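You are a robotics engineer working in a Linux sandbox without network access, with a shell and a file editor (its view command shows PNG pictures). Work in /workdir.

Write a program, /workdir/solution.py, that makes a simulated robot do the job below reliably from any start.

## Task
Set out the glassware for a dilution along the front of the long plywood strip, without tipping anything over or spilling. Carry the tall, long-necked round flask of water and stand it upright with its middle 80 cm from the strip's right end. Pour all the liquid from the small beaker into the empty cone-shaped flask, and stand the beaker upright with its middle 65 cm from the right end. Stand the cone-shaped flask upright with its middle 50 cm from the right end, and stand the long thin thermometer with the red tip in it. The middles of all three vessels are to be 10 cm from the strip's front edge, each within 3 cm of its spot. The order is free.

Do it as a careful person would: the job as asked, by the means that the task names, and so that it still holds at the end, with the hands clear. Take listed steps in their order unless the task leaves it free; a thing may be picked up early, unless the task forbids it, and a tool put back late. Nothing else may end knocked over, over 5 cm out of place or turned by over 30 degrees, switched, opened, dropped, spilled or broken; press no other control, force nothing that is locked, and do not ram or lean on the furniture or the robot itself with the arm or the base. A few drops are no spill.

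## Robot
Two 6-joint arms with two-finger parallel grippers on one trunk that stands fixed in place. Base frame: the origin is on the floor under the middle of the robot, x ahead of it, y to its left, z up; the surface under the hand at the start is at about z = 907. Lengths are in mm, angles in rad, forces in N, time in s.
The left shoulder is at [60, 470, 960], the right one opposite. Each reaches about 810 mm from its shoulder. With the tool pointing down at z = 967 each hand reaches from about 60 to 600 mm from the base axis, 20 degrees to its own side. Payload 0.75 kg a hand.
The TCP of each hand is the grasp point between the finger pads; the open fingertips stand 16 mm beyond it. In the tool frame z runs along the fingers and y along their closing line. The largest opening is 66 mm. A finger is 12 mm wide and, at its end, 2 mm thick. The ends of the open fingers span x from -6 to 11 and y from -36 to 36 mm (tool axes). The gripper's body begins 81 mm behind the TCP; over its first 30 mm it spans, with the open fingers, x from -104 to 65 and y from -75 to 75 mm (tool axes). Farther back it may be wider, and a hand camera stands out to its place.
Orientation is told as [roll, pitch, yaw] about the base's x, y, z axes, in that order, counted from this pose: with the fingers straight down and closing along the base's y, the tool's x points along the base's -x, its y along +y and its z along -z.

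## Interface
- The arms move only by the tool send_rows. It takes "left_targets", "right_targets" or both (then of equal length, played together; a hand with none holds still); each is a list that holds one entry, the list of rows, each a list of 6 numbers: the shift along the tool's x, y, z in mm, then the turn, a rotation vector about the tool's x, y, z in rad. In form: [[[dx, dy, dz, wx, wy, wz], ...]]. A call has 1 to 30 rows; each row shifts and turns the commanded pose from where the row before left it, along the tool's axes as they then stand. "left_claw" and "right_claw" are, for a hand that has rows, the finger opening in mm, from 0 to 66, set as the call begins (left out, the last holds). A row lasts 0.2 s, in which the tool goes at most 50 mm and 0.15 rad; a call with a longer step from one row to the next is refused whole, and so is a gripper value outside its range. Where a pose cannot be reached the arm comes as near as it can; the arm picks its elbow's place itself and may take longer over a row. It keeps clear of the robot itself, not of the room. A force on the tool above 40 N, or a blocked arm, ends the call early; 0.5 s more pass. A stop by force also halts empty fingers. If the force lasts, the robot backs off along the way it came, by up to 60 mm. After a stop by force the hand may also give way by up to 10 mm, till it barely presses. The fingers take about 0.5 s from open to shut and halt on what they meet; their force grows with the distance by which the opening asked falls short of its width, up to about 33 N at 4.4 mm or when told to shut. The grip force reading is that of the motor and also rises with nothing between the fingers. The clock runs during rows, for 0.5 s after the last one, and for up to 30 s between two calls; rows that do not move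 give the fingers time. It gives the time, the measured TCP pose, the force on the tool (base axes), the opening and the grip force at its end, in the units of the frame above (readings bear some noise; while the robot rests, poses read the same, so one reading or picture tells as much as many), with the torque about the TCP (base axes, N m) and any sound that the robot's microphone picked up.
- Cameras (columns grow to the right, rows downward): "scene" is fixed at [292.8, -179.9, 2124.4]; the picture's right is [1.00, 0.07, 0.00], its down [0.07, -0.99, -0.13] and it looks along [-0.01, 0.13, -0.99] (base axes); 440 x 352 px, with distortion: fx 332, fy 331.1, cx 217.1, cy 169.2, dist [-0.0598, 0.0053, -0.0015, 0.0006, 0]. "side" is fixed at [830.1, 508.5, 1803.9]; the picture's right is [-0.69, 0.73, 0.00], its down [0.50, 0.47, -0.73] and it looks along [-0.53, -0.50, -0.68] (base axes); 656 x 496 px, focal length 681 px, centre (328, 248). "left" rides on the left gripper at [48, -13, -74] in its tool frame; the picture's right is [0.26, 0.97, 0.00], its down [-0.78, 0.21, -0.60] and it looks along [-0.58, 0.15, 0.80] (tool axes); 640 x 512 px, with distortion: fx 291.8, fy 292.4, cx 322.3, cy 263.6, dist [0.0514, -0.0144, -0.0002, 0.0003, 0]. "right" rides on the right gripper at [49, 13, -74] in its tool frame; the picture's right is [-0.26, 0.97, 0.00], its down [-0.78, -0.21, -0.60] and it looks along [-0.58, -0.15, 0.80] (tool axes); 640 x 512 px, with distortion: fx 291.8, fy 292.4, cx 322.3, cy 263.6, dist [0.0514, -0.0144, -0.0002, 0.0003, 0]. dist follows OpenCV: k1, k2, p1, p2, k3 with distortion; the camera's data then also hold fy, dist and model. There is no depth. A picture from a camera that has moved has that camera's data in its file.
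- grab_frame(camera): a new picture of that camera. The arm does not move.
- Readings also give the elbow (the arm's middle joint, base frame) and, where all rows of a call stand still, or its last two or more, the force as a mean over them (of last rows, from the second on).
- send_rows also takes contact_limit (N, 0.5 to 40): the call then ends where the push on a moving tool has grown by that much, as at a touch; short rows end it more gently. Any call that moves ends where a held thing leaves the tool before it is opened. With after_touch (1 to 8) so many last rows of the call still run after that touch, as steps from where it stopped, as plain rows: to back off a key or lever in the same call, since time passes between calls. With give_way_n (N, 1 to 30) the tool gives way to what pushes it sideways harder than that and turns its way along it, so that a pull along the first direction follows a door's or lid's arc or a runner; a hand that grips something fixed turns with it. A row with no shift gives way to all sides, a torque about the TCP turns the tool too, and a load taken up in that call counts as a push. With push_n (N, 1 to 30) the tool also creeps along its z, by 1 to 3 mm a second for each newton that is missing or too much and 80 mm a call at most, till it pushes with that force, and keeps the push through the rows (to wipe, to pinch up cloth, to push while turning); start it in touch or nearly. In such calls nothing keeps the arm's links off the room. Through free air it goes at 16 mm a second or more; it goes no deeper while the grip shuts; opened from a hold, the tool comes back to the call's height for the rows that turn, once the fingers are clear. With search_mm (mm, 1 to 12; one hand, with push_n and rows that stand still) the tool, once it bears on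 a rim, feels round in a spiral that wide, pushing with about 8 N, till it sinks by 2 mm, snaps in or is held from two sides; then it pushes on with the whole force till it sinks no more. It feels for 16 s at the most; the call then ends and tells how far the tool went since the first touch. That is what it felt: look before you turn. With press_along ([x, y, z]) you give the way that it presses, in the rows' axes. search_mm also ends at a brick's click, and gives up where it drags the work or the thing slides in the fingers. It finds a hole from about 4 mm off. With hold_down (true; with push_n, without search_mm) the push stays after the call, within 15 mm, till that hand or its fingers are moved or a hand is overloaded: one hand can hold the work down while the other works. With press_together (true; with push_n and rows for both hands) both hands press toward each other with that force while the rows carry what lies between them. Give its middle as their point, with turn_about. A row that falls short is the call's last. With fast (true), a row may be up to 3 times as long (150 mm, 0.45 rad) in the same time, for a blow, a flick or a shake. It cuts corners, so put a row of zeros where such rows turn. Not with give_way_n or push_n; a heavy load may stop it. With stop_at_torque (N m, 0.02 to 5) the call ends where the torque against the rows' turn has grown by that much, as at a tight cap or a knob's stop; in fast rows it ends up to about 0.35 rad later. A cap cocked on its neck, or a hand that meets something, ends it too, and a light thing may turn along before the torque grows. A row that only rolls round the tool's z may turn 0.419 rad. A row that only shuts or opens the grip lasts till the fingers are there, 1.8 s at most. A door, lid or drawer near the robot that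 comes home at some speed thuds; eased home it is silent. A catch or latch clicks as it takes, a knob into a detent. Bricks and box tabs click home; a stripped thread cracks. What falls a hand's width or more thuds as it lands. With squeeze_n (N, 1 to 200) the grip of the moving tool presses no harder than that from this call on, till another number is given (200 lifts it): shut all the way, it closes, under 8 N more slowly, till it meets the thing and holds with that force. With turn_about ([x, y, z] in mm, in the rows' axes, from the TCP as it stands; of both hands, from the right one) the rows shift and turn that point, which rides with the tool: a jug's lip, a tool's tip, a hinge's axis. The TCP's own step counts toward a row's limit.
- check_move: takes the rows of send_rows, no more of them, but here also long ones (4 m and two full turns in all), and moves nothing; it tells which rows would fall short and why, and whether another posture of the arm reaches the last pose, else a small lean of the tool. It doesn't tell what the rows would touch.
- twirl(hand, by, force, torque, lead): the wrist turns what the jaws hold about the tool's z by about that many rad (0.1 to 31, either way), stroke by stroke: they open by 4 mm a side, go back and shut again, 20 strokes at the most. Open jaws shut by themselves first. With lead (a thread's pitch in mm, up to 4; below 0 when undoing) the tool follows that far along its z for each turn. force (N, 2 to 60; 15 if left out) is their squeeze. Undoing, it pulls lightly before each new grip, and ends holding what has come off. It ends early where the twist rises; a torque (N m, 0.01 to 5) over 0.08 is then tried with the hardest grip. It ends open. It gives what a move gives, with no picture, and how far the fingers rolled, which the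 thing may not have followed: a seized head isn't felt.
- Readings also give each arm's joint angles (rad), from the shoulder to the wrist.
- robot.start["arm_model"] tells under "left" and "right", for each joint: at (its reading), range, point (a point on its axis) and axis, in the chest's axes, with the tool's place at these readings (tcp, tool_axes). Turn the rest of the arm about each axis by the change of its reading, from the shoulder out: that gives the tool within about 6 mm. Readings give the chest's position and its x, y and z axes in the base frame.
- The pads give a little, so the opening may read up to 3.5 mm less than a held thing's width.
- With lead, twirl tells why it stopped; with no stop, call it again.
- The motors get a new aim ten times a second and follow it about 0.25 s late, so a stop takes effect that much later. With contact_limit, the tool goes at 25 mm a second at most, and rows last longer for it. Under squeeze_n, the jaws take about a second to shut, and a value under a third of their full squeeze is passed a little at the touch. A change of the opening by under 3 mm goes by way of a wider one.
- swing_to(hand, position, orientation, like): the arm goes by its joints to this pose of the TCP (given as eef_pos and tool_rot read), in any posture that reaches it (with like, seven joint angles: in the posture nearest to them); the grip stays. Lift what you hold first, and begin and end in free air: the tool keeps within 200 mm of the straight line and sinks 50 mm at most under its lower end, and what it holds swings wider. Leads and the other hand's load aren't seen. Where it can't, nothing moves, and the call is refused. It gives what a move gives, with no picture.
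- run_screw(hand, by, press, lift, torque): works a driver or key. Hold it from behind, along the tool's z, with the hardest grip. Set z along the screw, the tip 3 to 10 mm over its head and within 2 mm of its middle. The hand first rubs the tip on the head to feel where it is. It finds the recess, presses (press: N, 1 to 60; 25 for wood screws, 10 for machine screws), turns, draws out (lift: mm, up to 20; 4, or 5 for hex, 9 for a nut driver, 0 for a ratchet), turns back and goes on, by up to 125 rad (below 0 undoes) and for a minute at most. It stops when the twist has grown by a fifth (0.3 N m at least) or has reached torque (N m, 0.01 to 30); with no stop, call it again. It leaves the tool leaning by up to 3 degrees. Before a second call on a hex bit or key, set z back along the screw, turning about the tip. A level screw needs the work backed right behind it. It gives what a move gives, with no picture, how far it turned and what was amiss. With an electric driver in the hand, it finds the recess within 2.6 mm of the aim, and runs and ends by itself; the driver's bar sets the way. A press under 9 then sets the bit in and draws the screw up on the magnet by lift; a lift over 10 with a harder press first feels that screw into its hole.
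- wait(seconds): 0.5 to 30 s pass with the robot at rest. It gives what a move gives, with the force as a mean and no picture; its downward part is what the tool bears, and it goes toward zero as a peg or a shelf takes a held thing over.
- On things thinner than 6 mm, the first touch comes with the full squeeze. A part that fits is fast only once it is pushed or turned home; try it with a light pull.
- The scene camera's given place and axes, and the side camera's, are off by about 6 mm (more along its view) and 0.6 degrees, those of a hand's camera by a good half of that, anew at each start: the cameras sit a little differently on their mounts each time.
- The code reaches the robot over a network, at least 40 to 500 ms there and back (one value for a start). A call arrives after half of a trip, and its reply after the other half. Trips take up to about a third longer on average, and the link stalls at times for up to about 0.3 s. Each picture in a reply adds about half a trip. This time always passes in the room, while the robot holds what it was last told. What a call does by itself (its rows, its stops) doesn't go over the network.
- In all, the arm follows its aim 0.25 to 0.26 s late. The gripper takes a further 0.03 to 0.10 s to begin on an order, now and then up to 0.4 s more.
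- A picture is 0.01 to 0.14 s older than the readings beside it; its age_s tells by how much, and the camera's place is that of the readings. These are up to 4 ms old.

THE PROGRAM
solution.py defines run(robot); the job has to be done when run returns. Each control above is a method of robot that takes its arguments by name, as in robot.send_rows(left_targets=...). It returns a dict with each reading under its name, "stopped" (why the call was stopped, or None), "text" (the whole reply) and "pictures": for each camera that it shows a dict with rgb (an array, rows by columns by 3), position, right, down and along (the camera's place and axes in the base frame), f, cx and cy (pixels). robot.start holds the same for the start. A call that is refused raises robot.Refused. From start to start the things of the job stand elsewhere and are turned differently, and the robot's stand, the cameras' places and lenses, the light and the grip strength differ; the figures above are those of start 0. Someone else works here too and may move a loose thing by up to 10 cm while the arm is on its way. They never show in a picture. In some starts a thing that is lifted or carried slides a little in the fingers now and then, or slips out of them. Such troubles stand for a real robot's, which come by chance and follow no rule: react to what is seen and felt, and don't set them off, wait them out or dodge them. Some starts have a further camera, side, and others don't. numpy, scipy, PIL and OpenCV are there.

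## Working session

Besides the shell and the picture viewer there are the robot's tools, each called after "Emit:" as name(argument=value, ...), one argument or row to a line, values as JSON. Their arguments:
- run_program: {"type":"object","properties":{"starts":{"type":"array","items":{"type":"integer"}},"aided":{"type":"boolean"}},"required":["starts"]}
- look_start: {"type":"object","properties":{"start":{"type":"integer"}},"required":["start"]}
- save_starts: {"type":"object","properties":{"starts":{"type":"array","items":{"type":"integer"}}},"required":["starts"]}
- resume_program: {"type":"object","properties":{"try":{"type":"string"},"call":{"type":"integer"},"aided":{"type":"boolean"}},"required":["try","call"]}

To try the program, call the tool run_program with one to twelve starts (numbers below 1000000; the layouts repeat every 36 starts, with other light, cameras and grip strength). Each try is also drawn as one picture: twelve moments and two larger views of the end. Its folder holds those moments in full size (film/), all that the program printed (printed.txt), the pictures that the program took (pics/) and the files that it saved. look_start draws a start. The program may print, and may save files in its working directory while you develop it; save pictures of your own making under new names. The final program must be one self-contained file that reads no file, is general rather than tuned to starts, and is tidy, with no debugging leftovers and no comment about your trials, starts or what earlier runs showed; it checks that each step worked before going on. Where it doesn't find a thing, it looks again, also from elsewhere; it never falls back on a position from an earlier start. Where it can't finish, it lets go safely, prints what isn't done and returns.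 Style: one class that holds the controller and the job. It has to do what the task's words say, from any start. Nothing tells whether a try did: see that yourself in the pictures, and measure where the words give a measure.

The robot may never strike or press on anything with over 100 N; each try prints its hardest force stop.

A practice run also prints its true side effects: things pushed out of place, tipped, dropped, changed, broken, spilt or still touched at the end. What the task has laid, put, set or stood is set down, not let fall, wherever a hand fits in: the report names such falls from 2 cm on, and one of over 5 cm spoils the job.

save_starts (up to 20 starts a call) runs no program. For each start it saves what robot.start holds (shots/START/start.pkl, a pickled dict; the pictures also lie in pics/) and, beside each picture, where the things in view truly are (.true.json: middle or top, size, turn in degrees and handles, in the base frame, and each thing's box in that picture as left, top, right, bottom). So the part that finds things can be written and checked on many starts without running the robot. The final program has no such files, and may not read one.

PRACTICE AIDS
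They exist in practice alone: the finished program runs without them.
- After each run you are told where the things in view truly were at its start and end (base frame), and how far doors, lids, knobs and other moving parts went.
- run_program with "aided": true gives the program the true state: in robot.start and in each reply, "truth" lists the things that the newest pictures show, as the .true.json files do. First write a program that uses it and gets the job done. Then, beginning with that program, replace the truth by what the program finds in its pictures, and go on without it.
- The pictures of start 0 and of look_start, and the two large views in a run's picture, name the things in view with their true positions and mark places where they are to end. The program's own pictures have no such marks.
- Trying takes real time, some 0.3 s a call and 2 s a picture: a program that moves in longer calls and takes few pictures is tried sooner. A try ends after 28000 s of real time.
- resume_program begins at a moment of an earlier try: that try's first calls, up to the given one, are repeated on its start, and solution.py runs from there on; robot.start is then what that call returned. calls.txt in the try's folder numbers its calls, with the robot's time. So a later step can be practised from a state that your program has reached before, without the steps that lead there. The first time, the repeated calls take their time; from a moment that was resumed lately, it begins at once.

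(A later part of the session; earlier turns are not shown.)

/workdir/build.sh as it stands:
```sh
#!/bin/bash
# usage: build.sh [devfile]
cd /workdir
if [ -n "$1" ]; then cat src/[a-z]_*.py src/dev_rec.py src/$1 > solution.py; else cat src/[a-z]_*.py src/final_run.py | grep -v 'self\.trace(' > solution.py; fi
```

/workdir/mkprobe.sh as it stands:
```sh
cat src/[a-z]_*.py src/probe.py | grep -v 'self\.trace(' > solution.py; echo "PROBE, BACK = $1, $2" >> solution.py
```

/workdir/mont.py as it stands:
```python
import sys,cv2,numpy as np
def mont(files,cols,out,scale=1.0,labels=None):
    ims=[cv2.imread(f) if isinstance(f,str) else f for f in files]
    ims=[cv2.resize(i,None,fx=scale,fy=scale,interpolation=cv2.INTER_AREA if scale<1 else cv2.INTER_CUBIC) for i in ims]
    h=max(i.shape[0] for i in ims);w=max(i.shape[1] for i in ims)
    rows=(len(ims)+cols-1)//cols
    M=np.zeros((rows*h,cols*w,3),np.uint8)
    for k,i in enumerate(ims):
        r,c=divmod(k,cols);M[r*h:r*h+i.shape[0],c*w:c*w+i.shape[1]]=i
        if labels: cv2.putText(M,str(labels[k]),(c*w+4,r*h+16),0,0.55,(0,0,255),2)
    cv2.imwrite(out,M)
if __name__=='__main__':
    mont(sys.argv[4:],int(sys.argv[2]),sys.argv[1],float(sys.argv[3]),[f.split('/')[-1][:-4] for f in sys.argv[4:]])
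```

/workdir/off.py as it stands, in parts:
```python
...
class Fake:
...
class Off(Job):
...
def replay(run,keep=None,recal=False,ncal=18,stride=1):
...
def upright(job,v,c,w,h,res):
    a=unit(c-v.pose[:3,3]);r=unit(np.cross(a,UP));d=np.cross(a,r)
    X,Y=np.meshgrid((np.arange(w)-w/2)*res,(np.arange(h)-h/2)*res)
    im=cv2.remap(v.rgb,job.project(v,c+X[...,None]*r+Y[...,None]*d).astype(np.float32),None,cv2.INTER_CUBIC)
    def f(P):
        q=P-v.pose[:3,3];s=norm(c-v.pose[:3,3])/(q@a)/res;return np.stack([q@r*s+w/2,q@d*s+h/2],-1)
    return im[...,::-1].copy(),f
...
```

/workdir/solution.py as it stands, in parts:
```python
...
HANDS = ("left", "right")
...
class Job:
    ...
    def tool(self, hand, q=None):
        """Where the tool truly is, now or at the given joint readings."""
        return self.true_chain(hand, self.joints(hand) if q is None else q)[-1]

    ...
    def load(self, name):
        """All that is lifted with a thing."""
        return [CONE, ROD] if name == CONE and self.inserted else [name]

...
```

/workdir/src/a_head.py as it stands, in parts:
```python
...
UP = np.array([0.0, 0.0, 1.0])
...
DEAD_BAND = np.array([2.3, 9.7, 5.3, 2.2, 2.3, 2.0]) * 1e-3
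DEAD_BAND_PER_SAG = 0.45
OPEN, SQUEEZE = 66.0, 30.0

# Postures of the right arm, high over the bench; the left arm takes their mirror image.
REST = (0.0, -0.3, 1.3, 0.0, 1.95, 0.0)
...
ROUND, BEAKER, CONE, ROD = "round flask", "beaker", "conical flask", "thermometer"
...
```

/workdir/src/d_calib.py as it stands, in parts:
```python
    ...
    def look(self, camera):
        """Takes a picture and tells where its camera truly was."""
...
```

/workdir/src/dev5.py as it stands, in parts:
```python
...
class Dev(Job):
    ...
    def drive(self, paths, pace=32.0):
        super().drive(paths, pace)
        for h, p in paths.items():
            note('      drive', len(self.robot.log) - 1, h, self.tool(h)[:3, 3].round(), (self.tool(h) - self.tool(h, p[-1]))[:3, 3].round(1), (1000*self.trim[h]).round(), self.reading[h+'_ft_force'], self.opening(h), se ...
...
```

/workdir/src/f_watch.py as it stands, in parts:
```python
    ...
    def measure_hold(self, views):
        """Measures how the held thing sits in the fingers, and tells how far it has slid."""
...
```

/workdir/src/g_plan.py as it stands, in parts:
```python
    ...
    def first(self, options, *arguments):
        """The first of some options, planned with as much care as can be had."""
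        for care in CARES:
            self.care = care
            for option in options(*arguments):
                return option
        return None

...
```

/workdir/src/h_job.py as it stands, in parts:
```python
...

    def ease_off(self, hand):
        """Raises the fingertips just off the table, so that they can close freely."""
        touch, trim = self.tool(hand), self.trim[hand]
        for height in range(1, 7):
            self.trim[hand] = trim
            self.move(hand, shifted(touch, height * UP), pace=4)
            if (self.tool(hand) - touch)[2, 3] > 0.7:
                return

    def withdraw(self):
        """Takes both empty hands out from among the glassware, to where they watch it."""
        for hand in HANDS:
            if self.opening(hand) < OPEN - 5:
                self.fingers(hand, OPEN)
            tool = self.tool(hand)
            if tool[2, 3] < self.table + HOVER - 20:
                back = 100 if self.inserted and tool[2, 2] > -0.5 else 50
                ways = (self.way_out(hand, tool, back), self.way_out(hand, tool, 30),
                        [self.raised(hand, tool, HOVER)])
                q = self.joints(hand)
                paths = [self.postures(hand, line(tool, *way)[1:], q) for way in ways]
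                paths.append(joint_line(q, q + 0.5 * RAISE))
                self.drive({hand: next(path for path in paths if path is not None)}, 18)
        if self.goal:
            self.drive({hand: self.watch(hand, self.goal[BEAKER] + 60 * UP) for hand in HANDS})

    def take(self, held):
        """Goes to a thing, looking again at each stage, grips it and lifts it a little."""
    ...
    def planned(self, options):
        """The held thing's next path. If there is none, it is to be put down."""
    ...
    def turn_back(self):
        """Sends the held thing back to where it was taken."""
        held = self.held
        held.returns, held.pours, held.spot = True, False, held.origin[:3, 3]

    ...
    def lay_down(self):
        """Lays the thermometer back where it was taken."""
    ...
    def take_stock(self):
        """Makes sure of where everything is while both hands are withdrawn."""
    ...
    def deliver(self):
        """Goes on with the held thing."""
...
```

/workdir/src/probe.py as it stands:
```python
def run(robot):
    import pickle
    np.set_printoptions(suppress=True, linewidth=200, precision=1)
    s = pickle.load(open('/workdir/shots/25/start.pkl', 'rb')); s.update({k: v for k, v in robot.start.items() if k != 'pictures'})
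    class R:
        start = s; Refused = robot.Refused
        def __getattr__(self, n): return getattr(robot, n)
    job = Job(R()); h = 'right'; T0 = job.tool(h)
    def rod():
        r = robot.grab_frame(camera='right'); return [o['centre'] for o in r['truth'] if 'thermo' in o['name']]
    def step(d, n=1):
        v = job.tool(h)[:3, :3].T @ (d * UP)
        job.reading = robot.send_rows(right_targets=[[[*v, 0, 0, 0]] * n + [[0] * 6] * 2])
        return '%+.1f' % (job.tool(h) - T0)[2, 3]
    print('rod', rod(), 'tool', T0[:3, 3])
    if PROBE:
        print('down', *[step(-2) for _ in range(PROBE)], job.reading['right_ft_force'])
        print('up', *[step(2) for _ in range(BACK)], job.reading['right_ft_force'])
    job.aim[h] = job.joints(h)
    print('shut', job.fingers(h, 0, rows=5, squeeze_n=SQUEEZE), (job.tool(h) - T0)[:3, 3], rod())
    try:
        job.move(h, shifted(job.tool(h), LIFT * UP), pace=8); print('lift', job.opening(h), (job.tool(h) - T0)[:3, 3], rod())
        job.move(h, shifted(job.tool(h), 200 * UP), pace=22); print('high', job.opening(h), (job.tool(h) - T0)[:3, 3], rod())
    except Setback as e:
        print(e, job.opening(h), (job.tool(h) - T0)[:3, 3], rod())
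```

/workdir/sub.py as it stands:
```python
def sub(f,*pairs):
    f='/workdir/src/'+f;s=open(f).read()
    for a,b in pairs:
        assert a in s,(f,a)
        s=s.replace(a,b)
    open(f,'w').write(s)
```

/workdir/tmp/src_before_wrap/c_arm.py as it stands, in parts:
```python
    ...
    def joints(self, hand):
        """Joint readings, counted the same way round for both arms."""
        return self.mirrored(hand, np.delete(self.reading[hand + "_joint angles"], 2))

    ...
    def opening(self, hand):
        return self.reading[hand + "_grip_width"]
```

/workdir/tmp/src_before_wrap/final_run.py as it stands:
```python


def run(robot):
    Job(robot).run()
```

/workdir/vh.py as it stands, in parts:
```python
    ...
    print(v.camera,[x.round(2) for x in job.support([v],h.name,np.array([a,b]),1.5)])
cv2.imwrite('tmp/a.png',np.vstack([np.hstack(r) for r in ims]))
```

```bash
cd /workdir && export OMP_NUM_THREADS=1 OPENBLAS_NUM_THREADS=1 && cp keep_v2.py solution.py && cat > t22.py <<'E'
"""rod grips in logged runs: heights/forces of the last moves, relative to the lowest"""
from off import *
import glob
for run in sys.argv[1:]:
    if not os.path.exists(run+'/log.pkl'): continue
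    L=pickle.load(open(run+'/log.pkl','rb'));job=Off(Fake(L[0]));c=pickle.load(open(run+'/cal.pkl','rb'));job.errors=c['errors']
    M=[r for r in L if r.get('call',('',))[0]=='send_rows']
    for k,r in enumerate(M):
        for h in HANDS:
          if r['call'][1].get(h+'_claw')==0 and M[k-1][h+'_grip_width']<40:
            z=[];W=M[k-5:k+1]
            for x in W: job.reading=x;z.append(job.tool(h)[2,3]-c['table'])
            print(run.split('start')[1].ljust(4),'%.0f'%min(z),' '.join('%.1f/%.0f'%(a-min(z),x[h+'_ft_force'][2]) for a,x in zip(z,W)),r[h+'_grip_width'])
E
python t22.py runs/016_* runs/014_*; ls -d runs/*/log.pkl | cut -c6-8 | uniq -c | paste -s; bash mkprobe.sh 10 0 && sed -i 's/step(-2) for/step(-1.0) for/' solution.py
```

```text
40   15 0.0/16 0.1/26 0.1/12 0.8/-8 3.0/-10 4.5/-2 9.4
40   15 0.0/18 0.1/24 0.8/12 1.3/-7 2.7/-10 4.2/-2 9.5
51   16 3.4/6 0.0/13 0.5/19 0.5/6 1.3/-8 2.4/1 9.5
54   15 0.0/15 0.5/22 0.3/10 0.8/-6 3.2/-10 5.0/-0 9.7
61   17 0.4/8 0.0/17 0.9/9 1.2/-7 6.4/-4 7.2/-0 9.7
64   16 2.1/8 0.0/16 0.2/24 0.0/7 1.4/-7 2.7/0 9.8
67   15 1.3/5 0.0/14 0.7/20 0.7/11 2.1/-7 2.7/0 9.3
68   16 0.5/6 0.0/17 0.2/20 1.0/4 1.9/-6 2.5/1 9.4
72   17 0.0/12 0.0/19 0.0/8 0.6/-6 1.9/-9 4.0/-2 9.6
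77   16 0.9/6 0.3/16 0.0/23 0.0/9 1.9/-8 3.2/-0 9.8
81   16 1.2/7 0.1/20 0.0/28 0.4/14 1.2/-7 2.4/0 9.5
83   18 0.4/7 0.0/14 0.0/7 0.5/-5 2.3/-9 5.0/0 9.6
84   15 1.5/7 0.0/15 0.0/26 0.7/13 2.0/-7 2.6/-1 9.5
10   15 2.4/6 0.2/19 0.2/26 0.0/7 1.2/-5 1.7/-0 9.5
14   16 0.6/8 0.0/20 0.4/10 1.0/-2 1.6/-9 3.3/-2 9.4
15   16 0.0/11 0.4/19 0.2/25 0.2/11 1.5/-4 1.8/0 9.5
3    17 6.0/7 1.6/8 0.0/19 0.0/8 1.4/-8 1.9/0 9.5
4    14 0.2/14 0.2/23 0.0/14 0.0/-6 3.5/-10 4.5/-1 9.8
7    17 4.8/6 0.4/10 0.0/18 0.0/8 3.6/-5 4.5/-0 9.5
9    16 0.0/21 0.4/25 0.4/9 1.0/-8 2.1/-9 3.6/-0 9.5
      1 003	      2 004	      1 005	      1 006	      1 007	      1 008	      1 009	      3 010	     12 011	     12 012	     12 013	      7 014	     10 015	     12 016
```

Emit:
resume_program(
  try="019_start133",
  call=296,
  aided=true,
)

```text
start 133: the program ran to its end; ended at 454 s after 17 calls; force stops 0; side effects: thermometer is still touched; picture: runs/024_start133/film.png
truly, at the start (base frame, mm): small beaker middle [444.0, 191.0, 944.0], turned 134.0 degrees; conical flask middle [434.0, -4.0, 979.0], turned -40.0 degrees; plywood front strip top [421.0, 115.0, 907.0], turned -90.0 degrees; measuring flask middle [354.0, 325.0, 1012.0], turned 113.0 degrees; lab thermometer middle [402.0, -269.0, 912.0], turned 7.0 degrees; white data connector middle [564.0, -418.0, 910.0], turned -85.0 degrees
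truly, at the end (base frame, mm): small beaker middle [389.0, 124.0, 944.0], turned 116.0 degrees; conical flask middle [388.0, -22.0, 979.0], turned -47.0 degrees; plywood front strip top [421.0, 115.0, 907.0], turned -90.0 degrees; measuring flask middle [384.0, 278.0, 1012.0], turned 110.0 degrees; lab thermometer middle [402.0, -265.0, 1138.0], turned 6.0 degrees; white data connector middle [564.0, -418.0, 910.0], turned -85.0 degrees; aluminum vial block middle [722.0, -108.0, 940.0], turned -90.0 degrees; white data cable middle [750.0, -335.0, 913.0]; vial cap middle [749.0, -81.0, 971.0], turned -90.0 degrees; vial cap middle [749.0, -63.0, 971.0], turned -90.0 degrees; open vial middle [710.0, 35.0, 965.0], turned -90.0 degrees
rod [[402.0, -269.0, 912.0]] tool [ 448.5 -259.7  931.8]
down +1.0 +1.0 +1.3 +1.5 +0.9 +1.0 +1.5 +1.5 +1.0 +0.5 [7.9, 4.3, 3.7]
up [7.9, 4.3, 3.7]
shut 9.5 [2.9 1.7 0.5] [[402.0, -267.0, 912.0]]
lift 9.5 [ 3.   2.4 25.1] [[402.0, -266.0, 936.0]]
high 9.5 [  1.9   2.3 226.4] [[402.0, -265.0, 1138.0]]
```

```bash
cd /workdir && python - <<'E'
from sub import sub
s=open('src/h_job.py').read();a=s.index('    def ease_off');b=s.index('    def withdraw')
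sub('h_job.py',(s[a:b],'''    def ease_off(self, hand):
        """Slackens the arm's push, so that the fingertips rest on the table and can slide on it."""
        self.sense[hand] = LIGHT_TOUCH * self.sense[hand]
        self.drive({hand: self.joints(hand)})

'''))
sub('a_head.py',("""DEAD_BAND_PER_SAG = 0.45
""","""DEAD_BAND_PER_SAG = 0.45
# The share of that dead band by which a hand leans toward the table to stay in touch with it.
LIGHT_TOUCH = 0.3
"""))
E
cat > src/dev6.py <<'E'


class Dev(Job):
    def trace(self, *a): pass
    def ease_off(self, hand):
        self.z0 = self.tool(hand)[2, 3]; f0 = self.reading[hand + '_ft_force'][2]
        super().ease_off(hand)
        self.msg = '%.1f t%.0f/%.0f e%+.1f/%.0f' % (LIGHT_TOUCH, self.z0 - self.table, f0, self.tool(hand)[2, 3] - self.z0, self.reading[hand + '_ft_force'][2])
    def fingers(self, hand, opening, *a, **k):
        w = super().fingers(hand, opening, *a, **k)
        if opening == 0: print(self.msg, 's%+.1f/%.0f' % (self.tool(hand)[2, 3] - self.z0, self.reading[hand + '_ft_force'][2]), w, self.reading.get('sound', ''), end='| ')
        return w
    def run(self):
        global LIGHT_TOUCH
        for LIGHT_TOUCH in (0.3, 0.0, 0.6):
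            try:
                self.withdraw(); self.take_stock()
                self.take(self.first(self.pickups, ROD, None))
                h = self.held.hand; path = self.planned(self.insertions)
                self.drive({h: path}, 22); print('slid %.0f' % self.measure_hold([self.look(c) for c in self.cameras]), end=' || '); self.drive({h: path[:20:-1]}, 22)
                self.lay_down()
            except Setback as e:
                print('SETBACK', e)
                if self.held: self.turn_back(); self.deliver()
        self.withdraw()
E
./build.sh dev6.py; python -c "import solution"; df -h /workdir | tail -1
```

```text
/dev/vda        252G   15G   67G  19% /
```

Emit:
run_program(
  starts=[121,133,5013,116,114,138,2005,7038],
  aided=true,
)

```text
start 121: the program ran to its end; ended at 273 s after 148 calls; force stops 0; side effects: none; picture: runs/025_start121/film.png
truly, at the start (base frame, mm): small beaker middle [467.0, 59.0, 944.0], turned -173.0 degrees; conical flask middle [329.0, -67.0, 979.0], turned -104.0 degrees; plywood front strip top [371.0, 65.0, 907.0], turned -90.0 degrees; measuring flask middle [447.0, 425.0, 1012.0], turned 34.0 degrees; lab thermometer middle [465.0, -247.0, 912.0], turned -170.0 degrees; white data connector middle [514.0, -468.0, 910.0], turned -85.0 degrees; paper label middle [651.0, 455.0, 921.0], turned -90.0 degrees
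truly, at the end (base frame, mm): small beaker middle [467.0, 59.0, 944.0], turned -173.0 degrees; conical flask middle [329.0, -67.0, 979.0], turned -104.0 degrees; plywood front strip top [371.0, 65.0, 907.0], turned -90.0 degrees; measuring flask middle [447.0, 425.0, 1012.0], turned 34.0 degrees; lab thermometer middle [404.0, -276.0, 912.0], turned -170.0 degrees; white data connector middle [514.0, -468.0, 910.0], turned -85.0 degrees; paper label middle [651.0, 455.0, 921.0], turned -90.0 degrees
truly, parts that move: stir knob turns from 0 (shut) to 270 (open) degrees: 0 at the start, 0 to 0 on the way, 0 at the end; heat knob turns from 0 (shut) to 270 (open) degrees: 0 at the start, 0 to 0 on the way, 0 at the end; hotplate power switch turns from -12 (shut) to 12 (open) degrees: 12 at the start, 12 to 12 on the way, 12 at the end
SETBACK not where it was: thermometer
0.0 t16/12 e+0.0/2 s+0.7/4 9.5 | slid 0 || 0.6 t17/13 e+0.0/8 s-0.0/7 9.4 | slid 0 ||

start 133: the program ran to its end; ended at 292 s after 171 calls; force stops 0; side effects: none; picture: runs/025_start133/film.png
truly, at the start (base frame, mm): small beaker middle [444.0, 191.0, 944.0], turned 134.0 degrees; conical flask middle [434.0, -4.0, 979.0], turned -40.0 degrees; plywood front strip top [421.0, 115.0, 907.0], turned -90.0 degrees; measuring flask middle [354.0, 325.0, 1012.0], turned 113.0 degrees; lab thermometer middle [402.0, -269.0, 912.0], turned 7.0 degrees; white data connector middle [564.0, -418.0, 910.0], turned -85.0 degrees
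truly, at the end (base frame, mm): small beaker middle [444.0, 191.0, 944.0], turned 134.0 degrees; conical flask middle [434.0, -4.0, 979.0], turned -40.0 degrees; plywood front strip top [421.0, 115.0, 907.0], turned -90.0 degrees; measuring flask middle [354.0, 325.0, 1012.0], turned 113.0 degrees; lab thermometer middle [409.0, -265.0, 913.0], turned 8.0 degrees; white data connector middle [564.0, -418.0, 910.0], turned -85.0 degrees
truly, parts that move: hotplate power switch turns from -12 (shut) to 12 (open) degrees: 12 at the start, 12 to 12 on the way, 12 at the end; stir knob turns from 0 (shut) to 270 (open) degrees: 0 at the start, 0 to 0 on the way, 0 at the end; heat knob turns from 0 (shut) to 270 (open) degrees: 0 at the start, 0 to 0 on the way, 0 at the end
0.3 t18/11 e-0.1/7 s-0.1/3 9.5 | slid 3 || 0.0 t17/3 e+0.6/-4 s+1.2/0 9.4 | slid 7 || 0.6 t17/6 e-0.0/1 s+0.5/1 9.5 | slid 0 ||

start 5013: the program ran to its end; ended at 301 s after 173 calls; force stops 0; side effects: none; picture: runs/025_start5013/film.png
truly, at the start (base frame, mm): small beaker middle [494.0, 17.0, 944.0], turned 62.0 degrees; conical flask middle [354.0, -82.0, 979.0], turned -18.0 degrees; plywood front strip top [371.0, 65.0, 907.0], turned -90.0 degrees; measuring flask middle [312.0, 276.0, 1012.0], turned 175.0 degrees; lab thermometer middle [390.0, -349.0, 912.0], turned -87.0 degrees; white data connector middle [514.0, -468.0, 910.0], turned -85.0 degrees; paper label middle [651.0, 455.0, 921.0], turned -90.0 degrees
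truly, at the end (base frame, mm): small beaker middle [494.0, 17.0, 944.0], turned 62.0 degrees; conical flask middle [354.0, -82.0, 979.0], turned -18.0 degrees; plywood front strip top [371.0, 65.0, 907.0], turned -90.0 degrees; measuring flask middle [312.0, 276.0, 1012.0], turned 175.0 degrees; lab thermometer middle [390.0, -346.0, 912.0], turned -86.0 degrees; white data connector middle [514.0, -468.0, 910.0], turned -85.0 degrees; paper label middle [651.0, 455.0, 921.0], turned -90.0 degrees
truly, parts that move: stir knob turns from 0 (shut) to 270 (open) degrees: 0 at the start, 0 to 0 on the way, 0 at the end; heat knob turns from 0 (shut) to 270 (open) degrees: 0 at the start, 0 to 0 on the way, 0 at the end; hotplate power switch turns from -12 (shut) to 12 (open) degrees: 12 at the start, 12 to 12 on the way, 12 at the end
0.3 t16/13 e+0.7/9 s+1.1/6 9.4 | slid 0 || 0.0 t16/11 e+0.5/-4 s+1.1/0 9.9 | slid 4 || 0.6 t16/12 e-0.0/6 s-0.0/4 9.7 | slid 12 ||

start 116: the program ran to its end; ended at 246 s after 166 calls; force stops 0; side effects: none; picture: runs/025_start116/film.png
truly, at the start (base frame, mm): small beaker middle [485.0, 1.0, 944.0], turned 82.0 degrees; conical flask middle [559.0, -130.0, 979.0], turned 8.0 degrees; plywood front strip top [471.0, 65.0, 907.0], turned -90.0 degrees; measuring flask middle [592.0, 322.0, 1012.0], turned 142.0 degrees; lab thermometer middle [496.0, -347.0, 912.0], turned 68.0 degrees; white data connector middle [614.0, -468.0, 910.0], turned -85.0 degrees
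truly, at the end (base frame, mm): small beaker middle [485.0, 1.0, 944.0], turned 82.0 degrees; conical flask middle [559.0, -130.0, 979.0], turned 8.0 degrees; plywood front strip top [471.0, 65.0, 907.0], turned -90.0 degrees; measuring flask middle [592.0, 322.0, 1012.0], turned 142.0 degrees; lab thermometer middle [514.0, -360.0, 913.0], turned 68.0 degrees; white data connector middle [614.0, -468.0, 910.0], turned -85.0 degrees
truly, parts that move: hotplate power switch turns from -12 (shut) to 12 (open) degrees: 12 at the start, 12 to 12 on the way, 12 at the end; heat knob turns from 0 (shut) to 270 (open) degrees: 0 at the start, 0 to 0 on the way, 0 at the end; stir knob turns from 0 (shut) to 270 (open) degrees: 0 at the start, 0 to 0 on the way, 0 at the end
0.3 t16/11 e+0.0/-1 s+0.0/5 9.5 | SETBACK a move ended early: stopped in row 8 (right hand): the held thing left the tool; the commanded pose is now the measured one
0.0 t17/9 e-0.0/2 s+0.9/-1 9.7 | slid 8 || 0.6 t16/4 e+0.0/4 s-0.0/3 9.7 | slid 24 ||

start 114: the program ran to its end; ended at 226 s after 148 calls; force stops 0; side effects: none; picture: runs/025_start114/film.png
truly, at the start (base frame, mm): small beaker middle [331.0, 68.0, 944.0], turned 165.0 degrees; conical flask middle [429.0, -3.0, 979.0], turned -104.0 degrees; plywood front strip top [371.0, 115.0, 907.0], turned -90.0 degrees; measuring flask middle [446.0, 226.0, 1012.0], turned 163.0 degrees; lab thermometer middle [311.0, -260.0, 912.0], turned 85.0 degrees; white data connector middle [514.0, -418.0, 910.0], turned -85.0 degrees; paper label middle [651.0, 505.0, 921.0], turned -90.0 degrees
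truly, at the end (base frame, mm): small beaker middle [331.0, 68.0, 944.0], turned 165.0 degrees; conical flask middle [429.0, -3.0, 979.0], turned -104.0 degrees; plywood front strip top [371.0, 115.0, 907.0], turned -90.0 degrees; measuring flask middle [446.0, 226.0, 1012.0], turned 163.0 degrees; lab thermometer middle [284.0, -309.0, 912.0], turned 85.0 degrees; white data connector middle [514.0, -418.0, 910.0], turned -85.0 degrees
truly, parts that move: hotplate power switch turns from -12 (shut) to 12 (open) degrees: 12 at the start, 12 to 12 on the way, 12 at the end; stir knob turns from 0 (shut) to 270 (open) degrees: 0 at the start, 0 to 0 on the way, 0 at the end; heat knob turns from 0 (shut) to 270 (open) degrees: 0 at the start, 0 to 0 on the way, 0 at the end; clamp jaw turns from -3 (shut) to 25 (open) degrees: -0.8 at the start, -0.8 to -0.8 on the way, -0.8 at the end
SETBACK not where it was: thermometer
0.0 t17/12 e+0.0/3 s+0.0/1 9.7 | slid 0 || 0.6 t17/15 e-0.0/12 s+0.1/10 9.7 | slid 13 ||

start 138: the program ran to its end; ended at 336 s after 179 calls; force stops 0; side effects: none; picture: runs/025_start138/film.png
truly, at the start (base frame, mm): small beaker middle [368.0, 162.0, 944.0], turned -5.0 degrees; conical flask middle [354.0, -7.0, 979.0], turned -29.0 degrees; plywood front strip top [371.0, 115.0, 907.0], turned -90.0 degrees; measuring flask middle [365.0, 406.0, 1012.0], turned -61.0 degrees; lab thermometer middle [473.0, -181.0, 912.0], turned -92.0 degrees; white data connector middle [514.0, -418.0, 910.0], turned -85.0 degrees; paper label middle [651.0, 505.0, 921.0], turned -90.0 degrees
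truly, at the end (base frame, mm): small beaker middle [368.0, 162.0, 944.0], turned -5.0 degrees; conical flask middle [354.0, -7.0, 979.0], turned -29.0 degrees; plywood front strip top [371.0, 115.0, 907.0], turned -90.0 degrees; measuring flask middle [365.0, 406.0, 1012.0], turned -61.0 degrees; lab thermometer middle [482.0, -178.0, 913.0], turned -93.0 degrees; white data connector middle [514.0, -418.0, 910.0], turned -85.0 degrees; paper label middle [651.0, 505.0, 921.0], turned -90.0 degrees
truly, parts that move: hotplate power switch turns from -12 (shut) to 12 (open) degrees: 12 at the start, 12 to 12 on the way, 12 at the end; stir knob turns from 0 (shut) to 270 (open) degrees: 0 at the start, 0 to 0 on the way, 0 at the end; heat knob turns from 0 (shut) to 270 (open) degrees: 0 at the start, 0 to 0 on the way, 0 at the end
0.3 t15/4 e+0.6/-4 s+1.2/1 9.4 | slid 0 || 0.0 t16/11 e+0.3/-5 s+0.9/-0 9.6 | slid 0 || 0.6 t16/7 e-0.0/4 s-0.0/0 9.7 | slid 13 ||

start 2005: the program ran to its end; ended at 329 s after 173 calls; force stops 0; side effects: none; picture: runs/025_start2005/film.png
truly, at the start (base frame, mm): small beaker middle [444.0, 191.0, 944.0], turned 134.0 degrees; conical flask middle [434.0, -4.0, 979.0], turned -40.0 degrees; plywood front strip top [421.0, 115.0, 907.0], turned -90.0 degrees; measuring flask middle [354.0, 325.0, 1012.0], turned 113.0 degrees; lab thermometer middle [402.0, -269.0, 912.0], turned 7.0 degrees; white data connector middle [564.0, -418.0, 910.0], turned -85.0 degrees
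truly, at the end (base frame, mm): small beaker middle [444.0, 191.0, 944.0], turned 134.0 degrees; conical flask middle [434.0, -4.0, 979.0], turned -40.0 degrees; plywood front strip top [421.0, 115.0, 907.0], turned -90.0 degrees; measuring flask middle [354.0, 325.0, 1012.0], turned 113.0 degrees; lab thermometer middle [403.0, -266.0, 912.0], turned 7.0 degrees; white data connector middle [564.0, -418.0, 910.0], turned -85.0 degrees
truly, parts that move: hotplate power switch turns from -12 (shut) to 12 (open) degrees: 12 at the start, 12 to 12 on the way, 12 at the end; stir knob turns from 0 (shut) to 270 (open) degrees: 0 at the start, 0 to 0 on the way, 0 at the end; heat knob turns from 0 (shut) to 270 (open) degrees: 0 at the start, 0 to 0 on the way, 0 at the end
0.3 t16/11 e+0.8/1 s+0.8/3 9.7 | slid 9 || 0.0 t17/15 e-0.1/-2 s+0.4/-0 9.6 | slid 10 || 0.6 t17/4 e+0.0/2 s-0.1/2 9.8 | slid 24 ||

start 7038: the program ran to its end; ended at 293 s after 145 calls; force stops 0; side effects: none; picture: runs/025_start7038/film.png
truly, at the start (base frame, mm): small beaker middle [559.0, 224.0, 944.0], turned 106.0 degrees; conical flask middle [571.0, -15.0, 979.0], turned -50.0 degrees; plywood front strip top [471.0, 165.0, 907.0], turned -90.0 degrees; measuring flask middle [484.0, 337.0, 1012.0], turned -61.0 degrees; lab thermometer middle [408.0, -226.0, 912.0], turned -128.0 degrees; white data connector middle [614.0, -368.0, 910.0], turned -85.0 degrees
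truly, at the end (base frame, mm): small beaker middle [559.0, 224.0, 944.0], turned 106.0 degrees; conical flask middle [571.0, -15.0, 979.0], turned -50.0 degrees; plywood front strip top [471.0, 165.0, 907.0], turned -90.0 degrees; measuring flask middle [484.0, 337.0, 1012.0], turned -61.0 degrees; lab thermometer middle [409.0, -223.0, 912.0], turned -128.0 degrees; white data connector middle [614.0, -368.0, 910.0], turned -85.0 degrees
truly, parts that move: stir knob turns from 0 (shut) to 270 (open) degrees: 0 at the start, 0 to 0 on the way, 0 at the end; heat knob turns from 0 (shut) to 270 (open) degrees: 0 at the start, 0 to 0 on the way, 0 at the end; hotplate power switch turns from -12 (shut) to 12 (open) degrees: 12 at the start, 12 to 12 on the way, 12 at the end
0.3 t15/8 e+0.8/7 s+0.8/5 9.5 | slid 6 || 0.0 t16/4 e+0.0/1 s+0.8/-0 9.7 | slid 52 || SETBACK not where it was: thermometer
```

```bash
cd /workdir && export OMP_NUM_THREADS=1 OPENBLAS_NUM_THREADS=1 && ./build.sh && cat > t23.py <<'E'
from off import *
ims=[];labs=[]
for run in sys.argv[1:]:
    job,V,L=replay(run)
    for v in V:
        T=job.tool('right',v.q['right'])
        if v.camera=='left' and v.opening['right']<12 and T[2,3]>1250:
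            c=T[:3,3]-80*UP;im,f=upright(job,v,c,130,440,1.0)
            for p in f(T[:3,3]+np.arange(-200,101,20)[:,None]*UP): cv2.circle(im,tuple(p.astype(int)),1,(255,0,0),-1)
            ims.append(im);labs.append(run.split('start')[1]+' %d'%v.call)
mont(ims,12,'tmp/a.png',1.0,labs)
E
python t23.py runs/025_start{7038,2005,116,5013}
```

```text
(no output)
```

View /workdir/tmp/a.png

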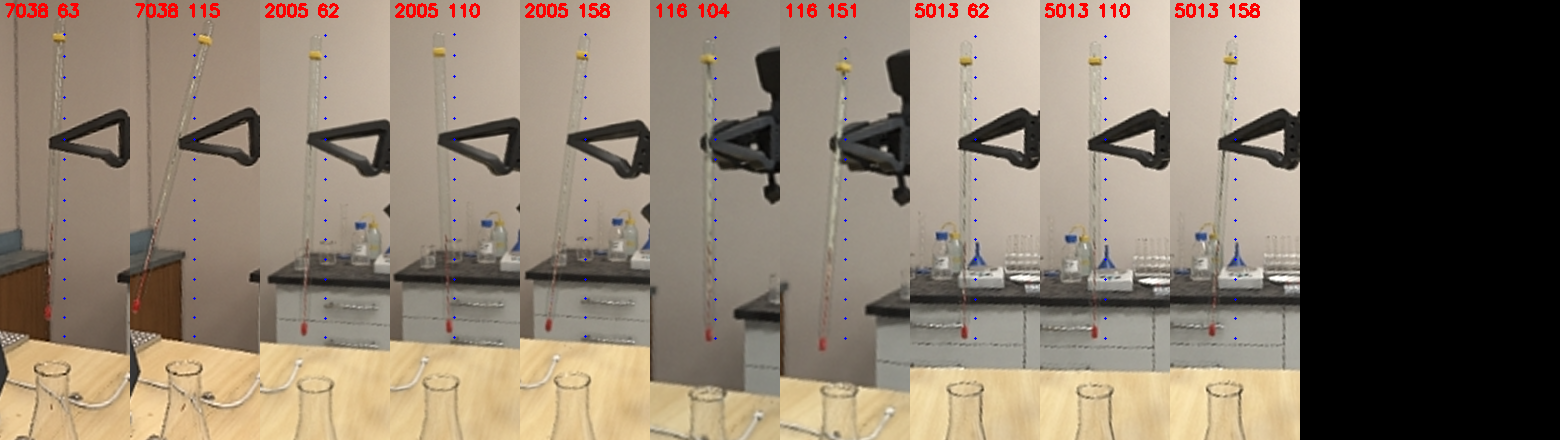

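```bash
cd /workdir && ./build.sh && python -c "import solution" && grep -c -i "truth\|pickle\|trace" solution.py; awk 'length>100' solution.py | wc -l; cp solution.py keep_v3.py; diff keep_v2.py solution.py
```

```text
0
0
27a28,29
> # The share of that dead band by which a hand leans toward the table to stay in touch with it.
> LIGHT_TOUCH = 0.3
1140,1146c1142,1144
<         """Raises the fingertips just off the table, so that they can close freely."""
<         touch, trim = self.tool(hand), self.trim[hand]
<         for height in range(1, 7):
<             self.trim[hand] = trim
<             self.move(hand, shifted(touch, height * UP), pace=4)
<             if (self.tool(hand) - touch)[2, 3] > 0.7:
<                 return
---
>         """Slackens the arm's push, so that the fingertips rest on the table and can slide on it."""
>         self.sense[hand] = LIGHT_TOUCH * self.sense[hand]
>         self.drive({hand: self.joints(hand)})
```

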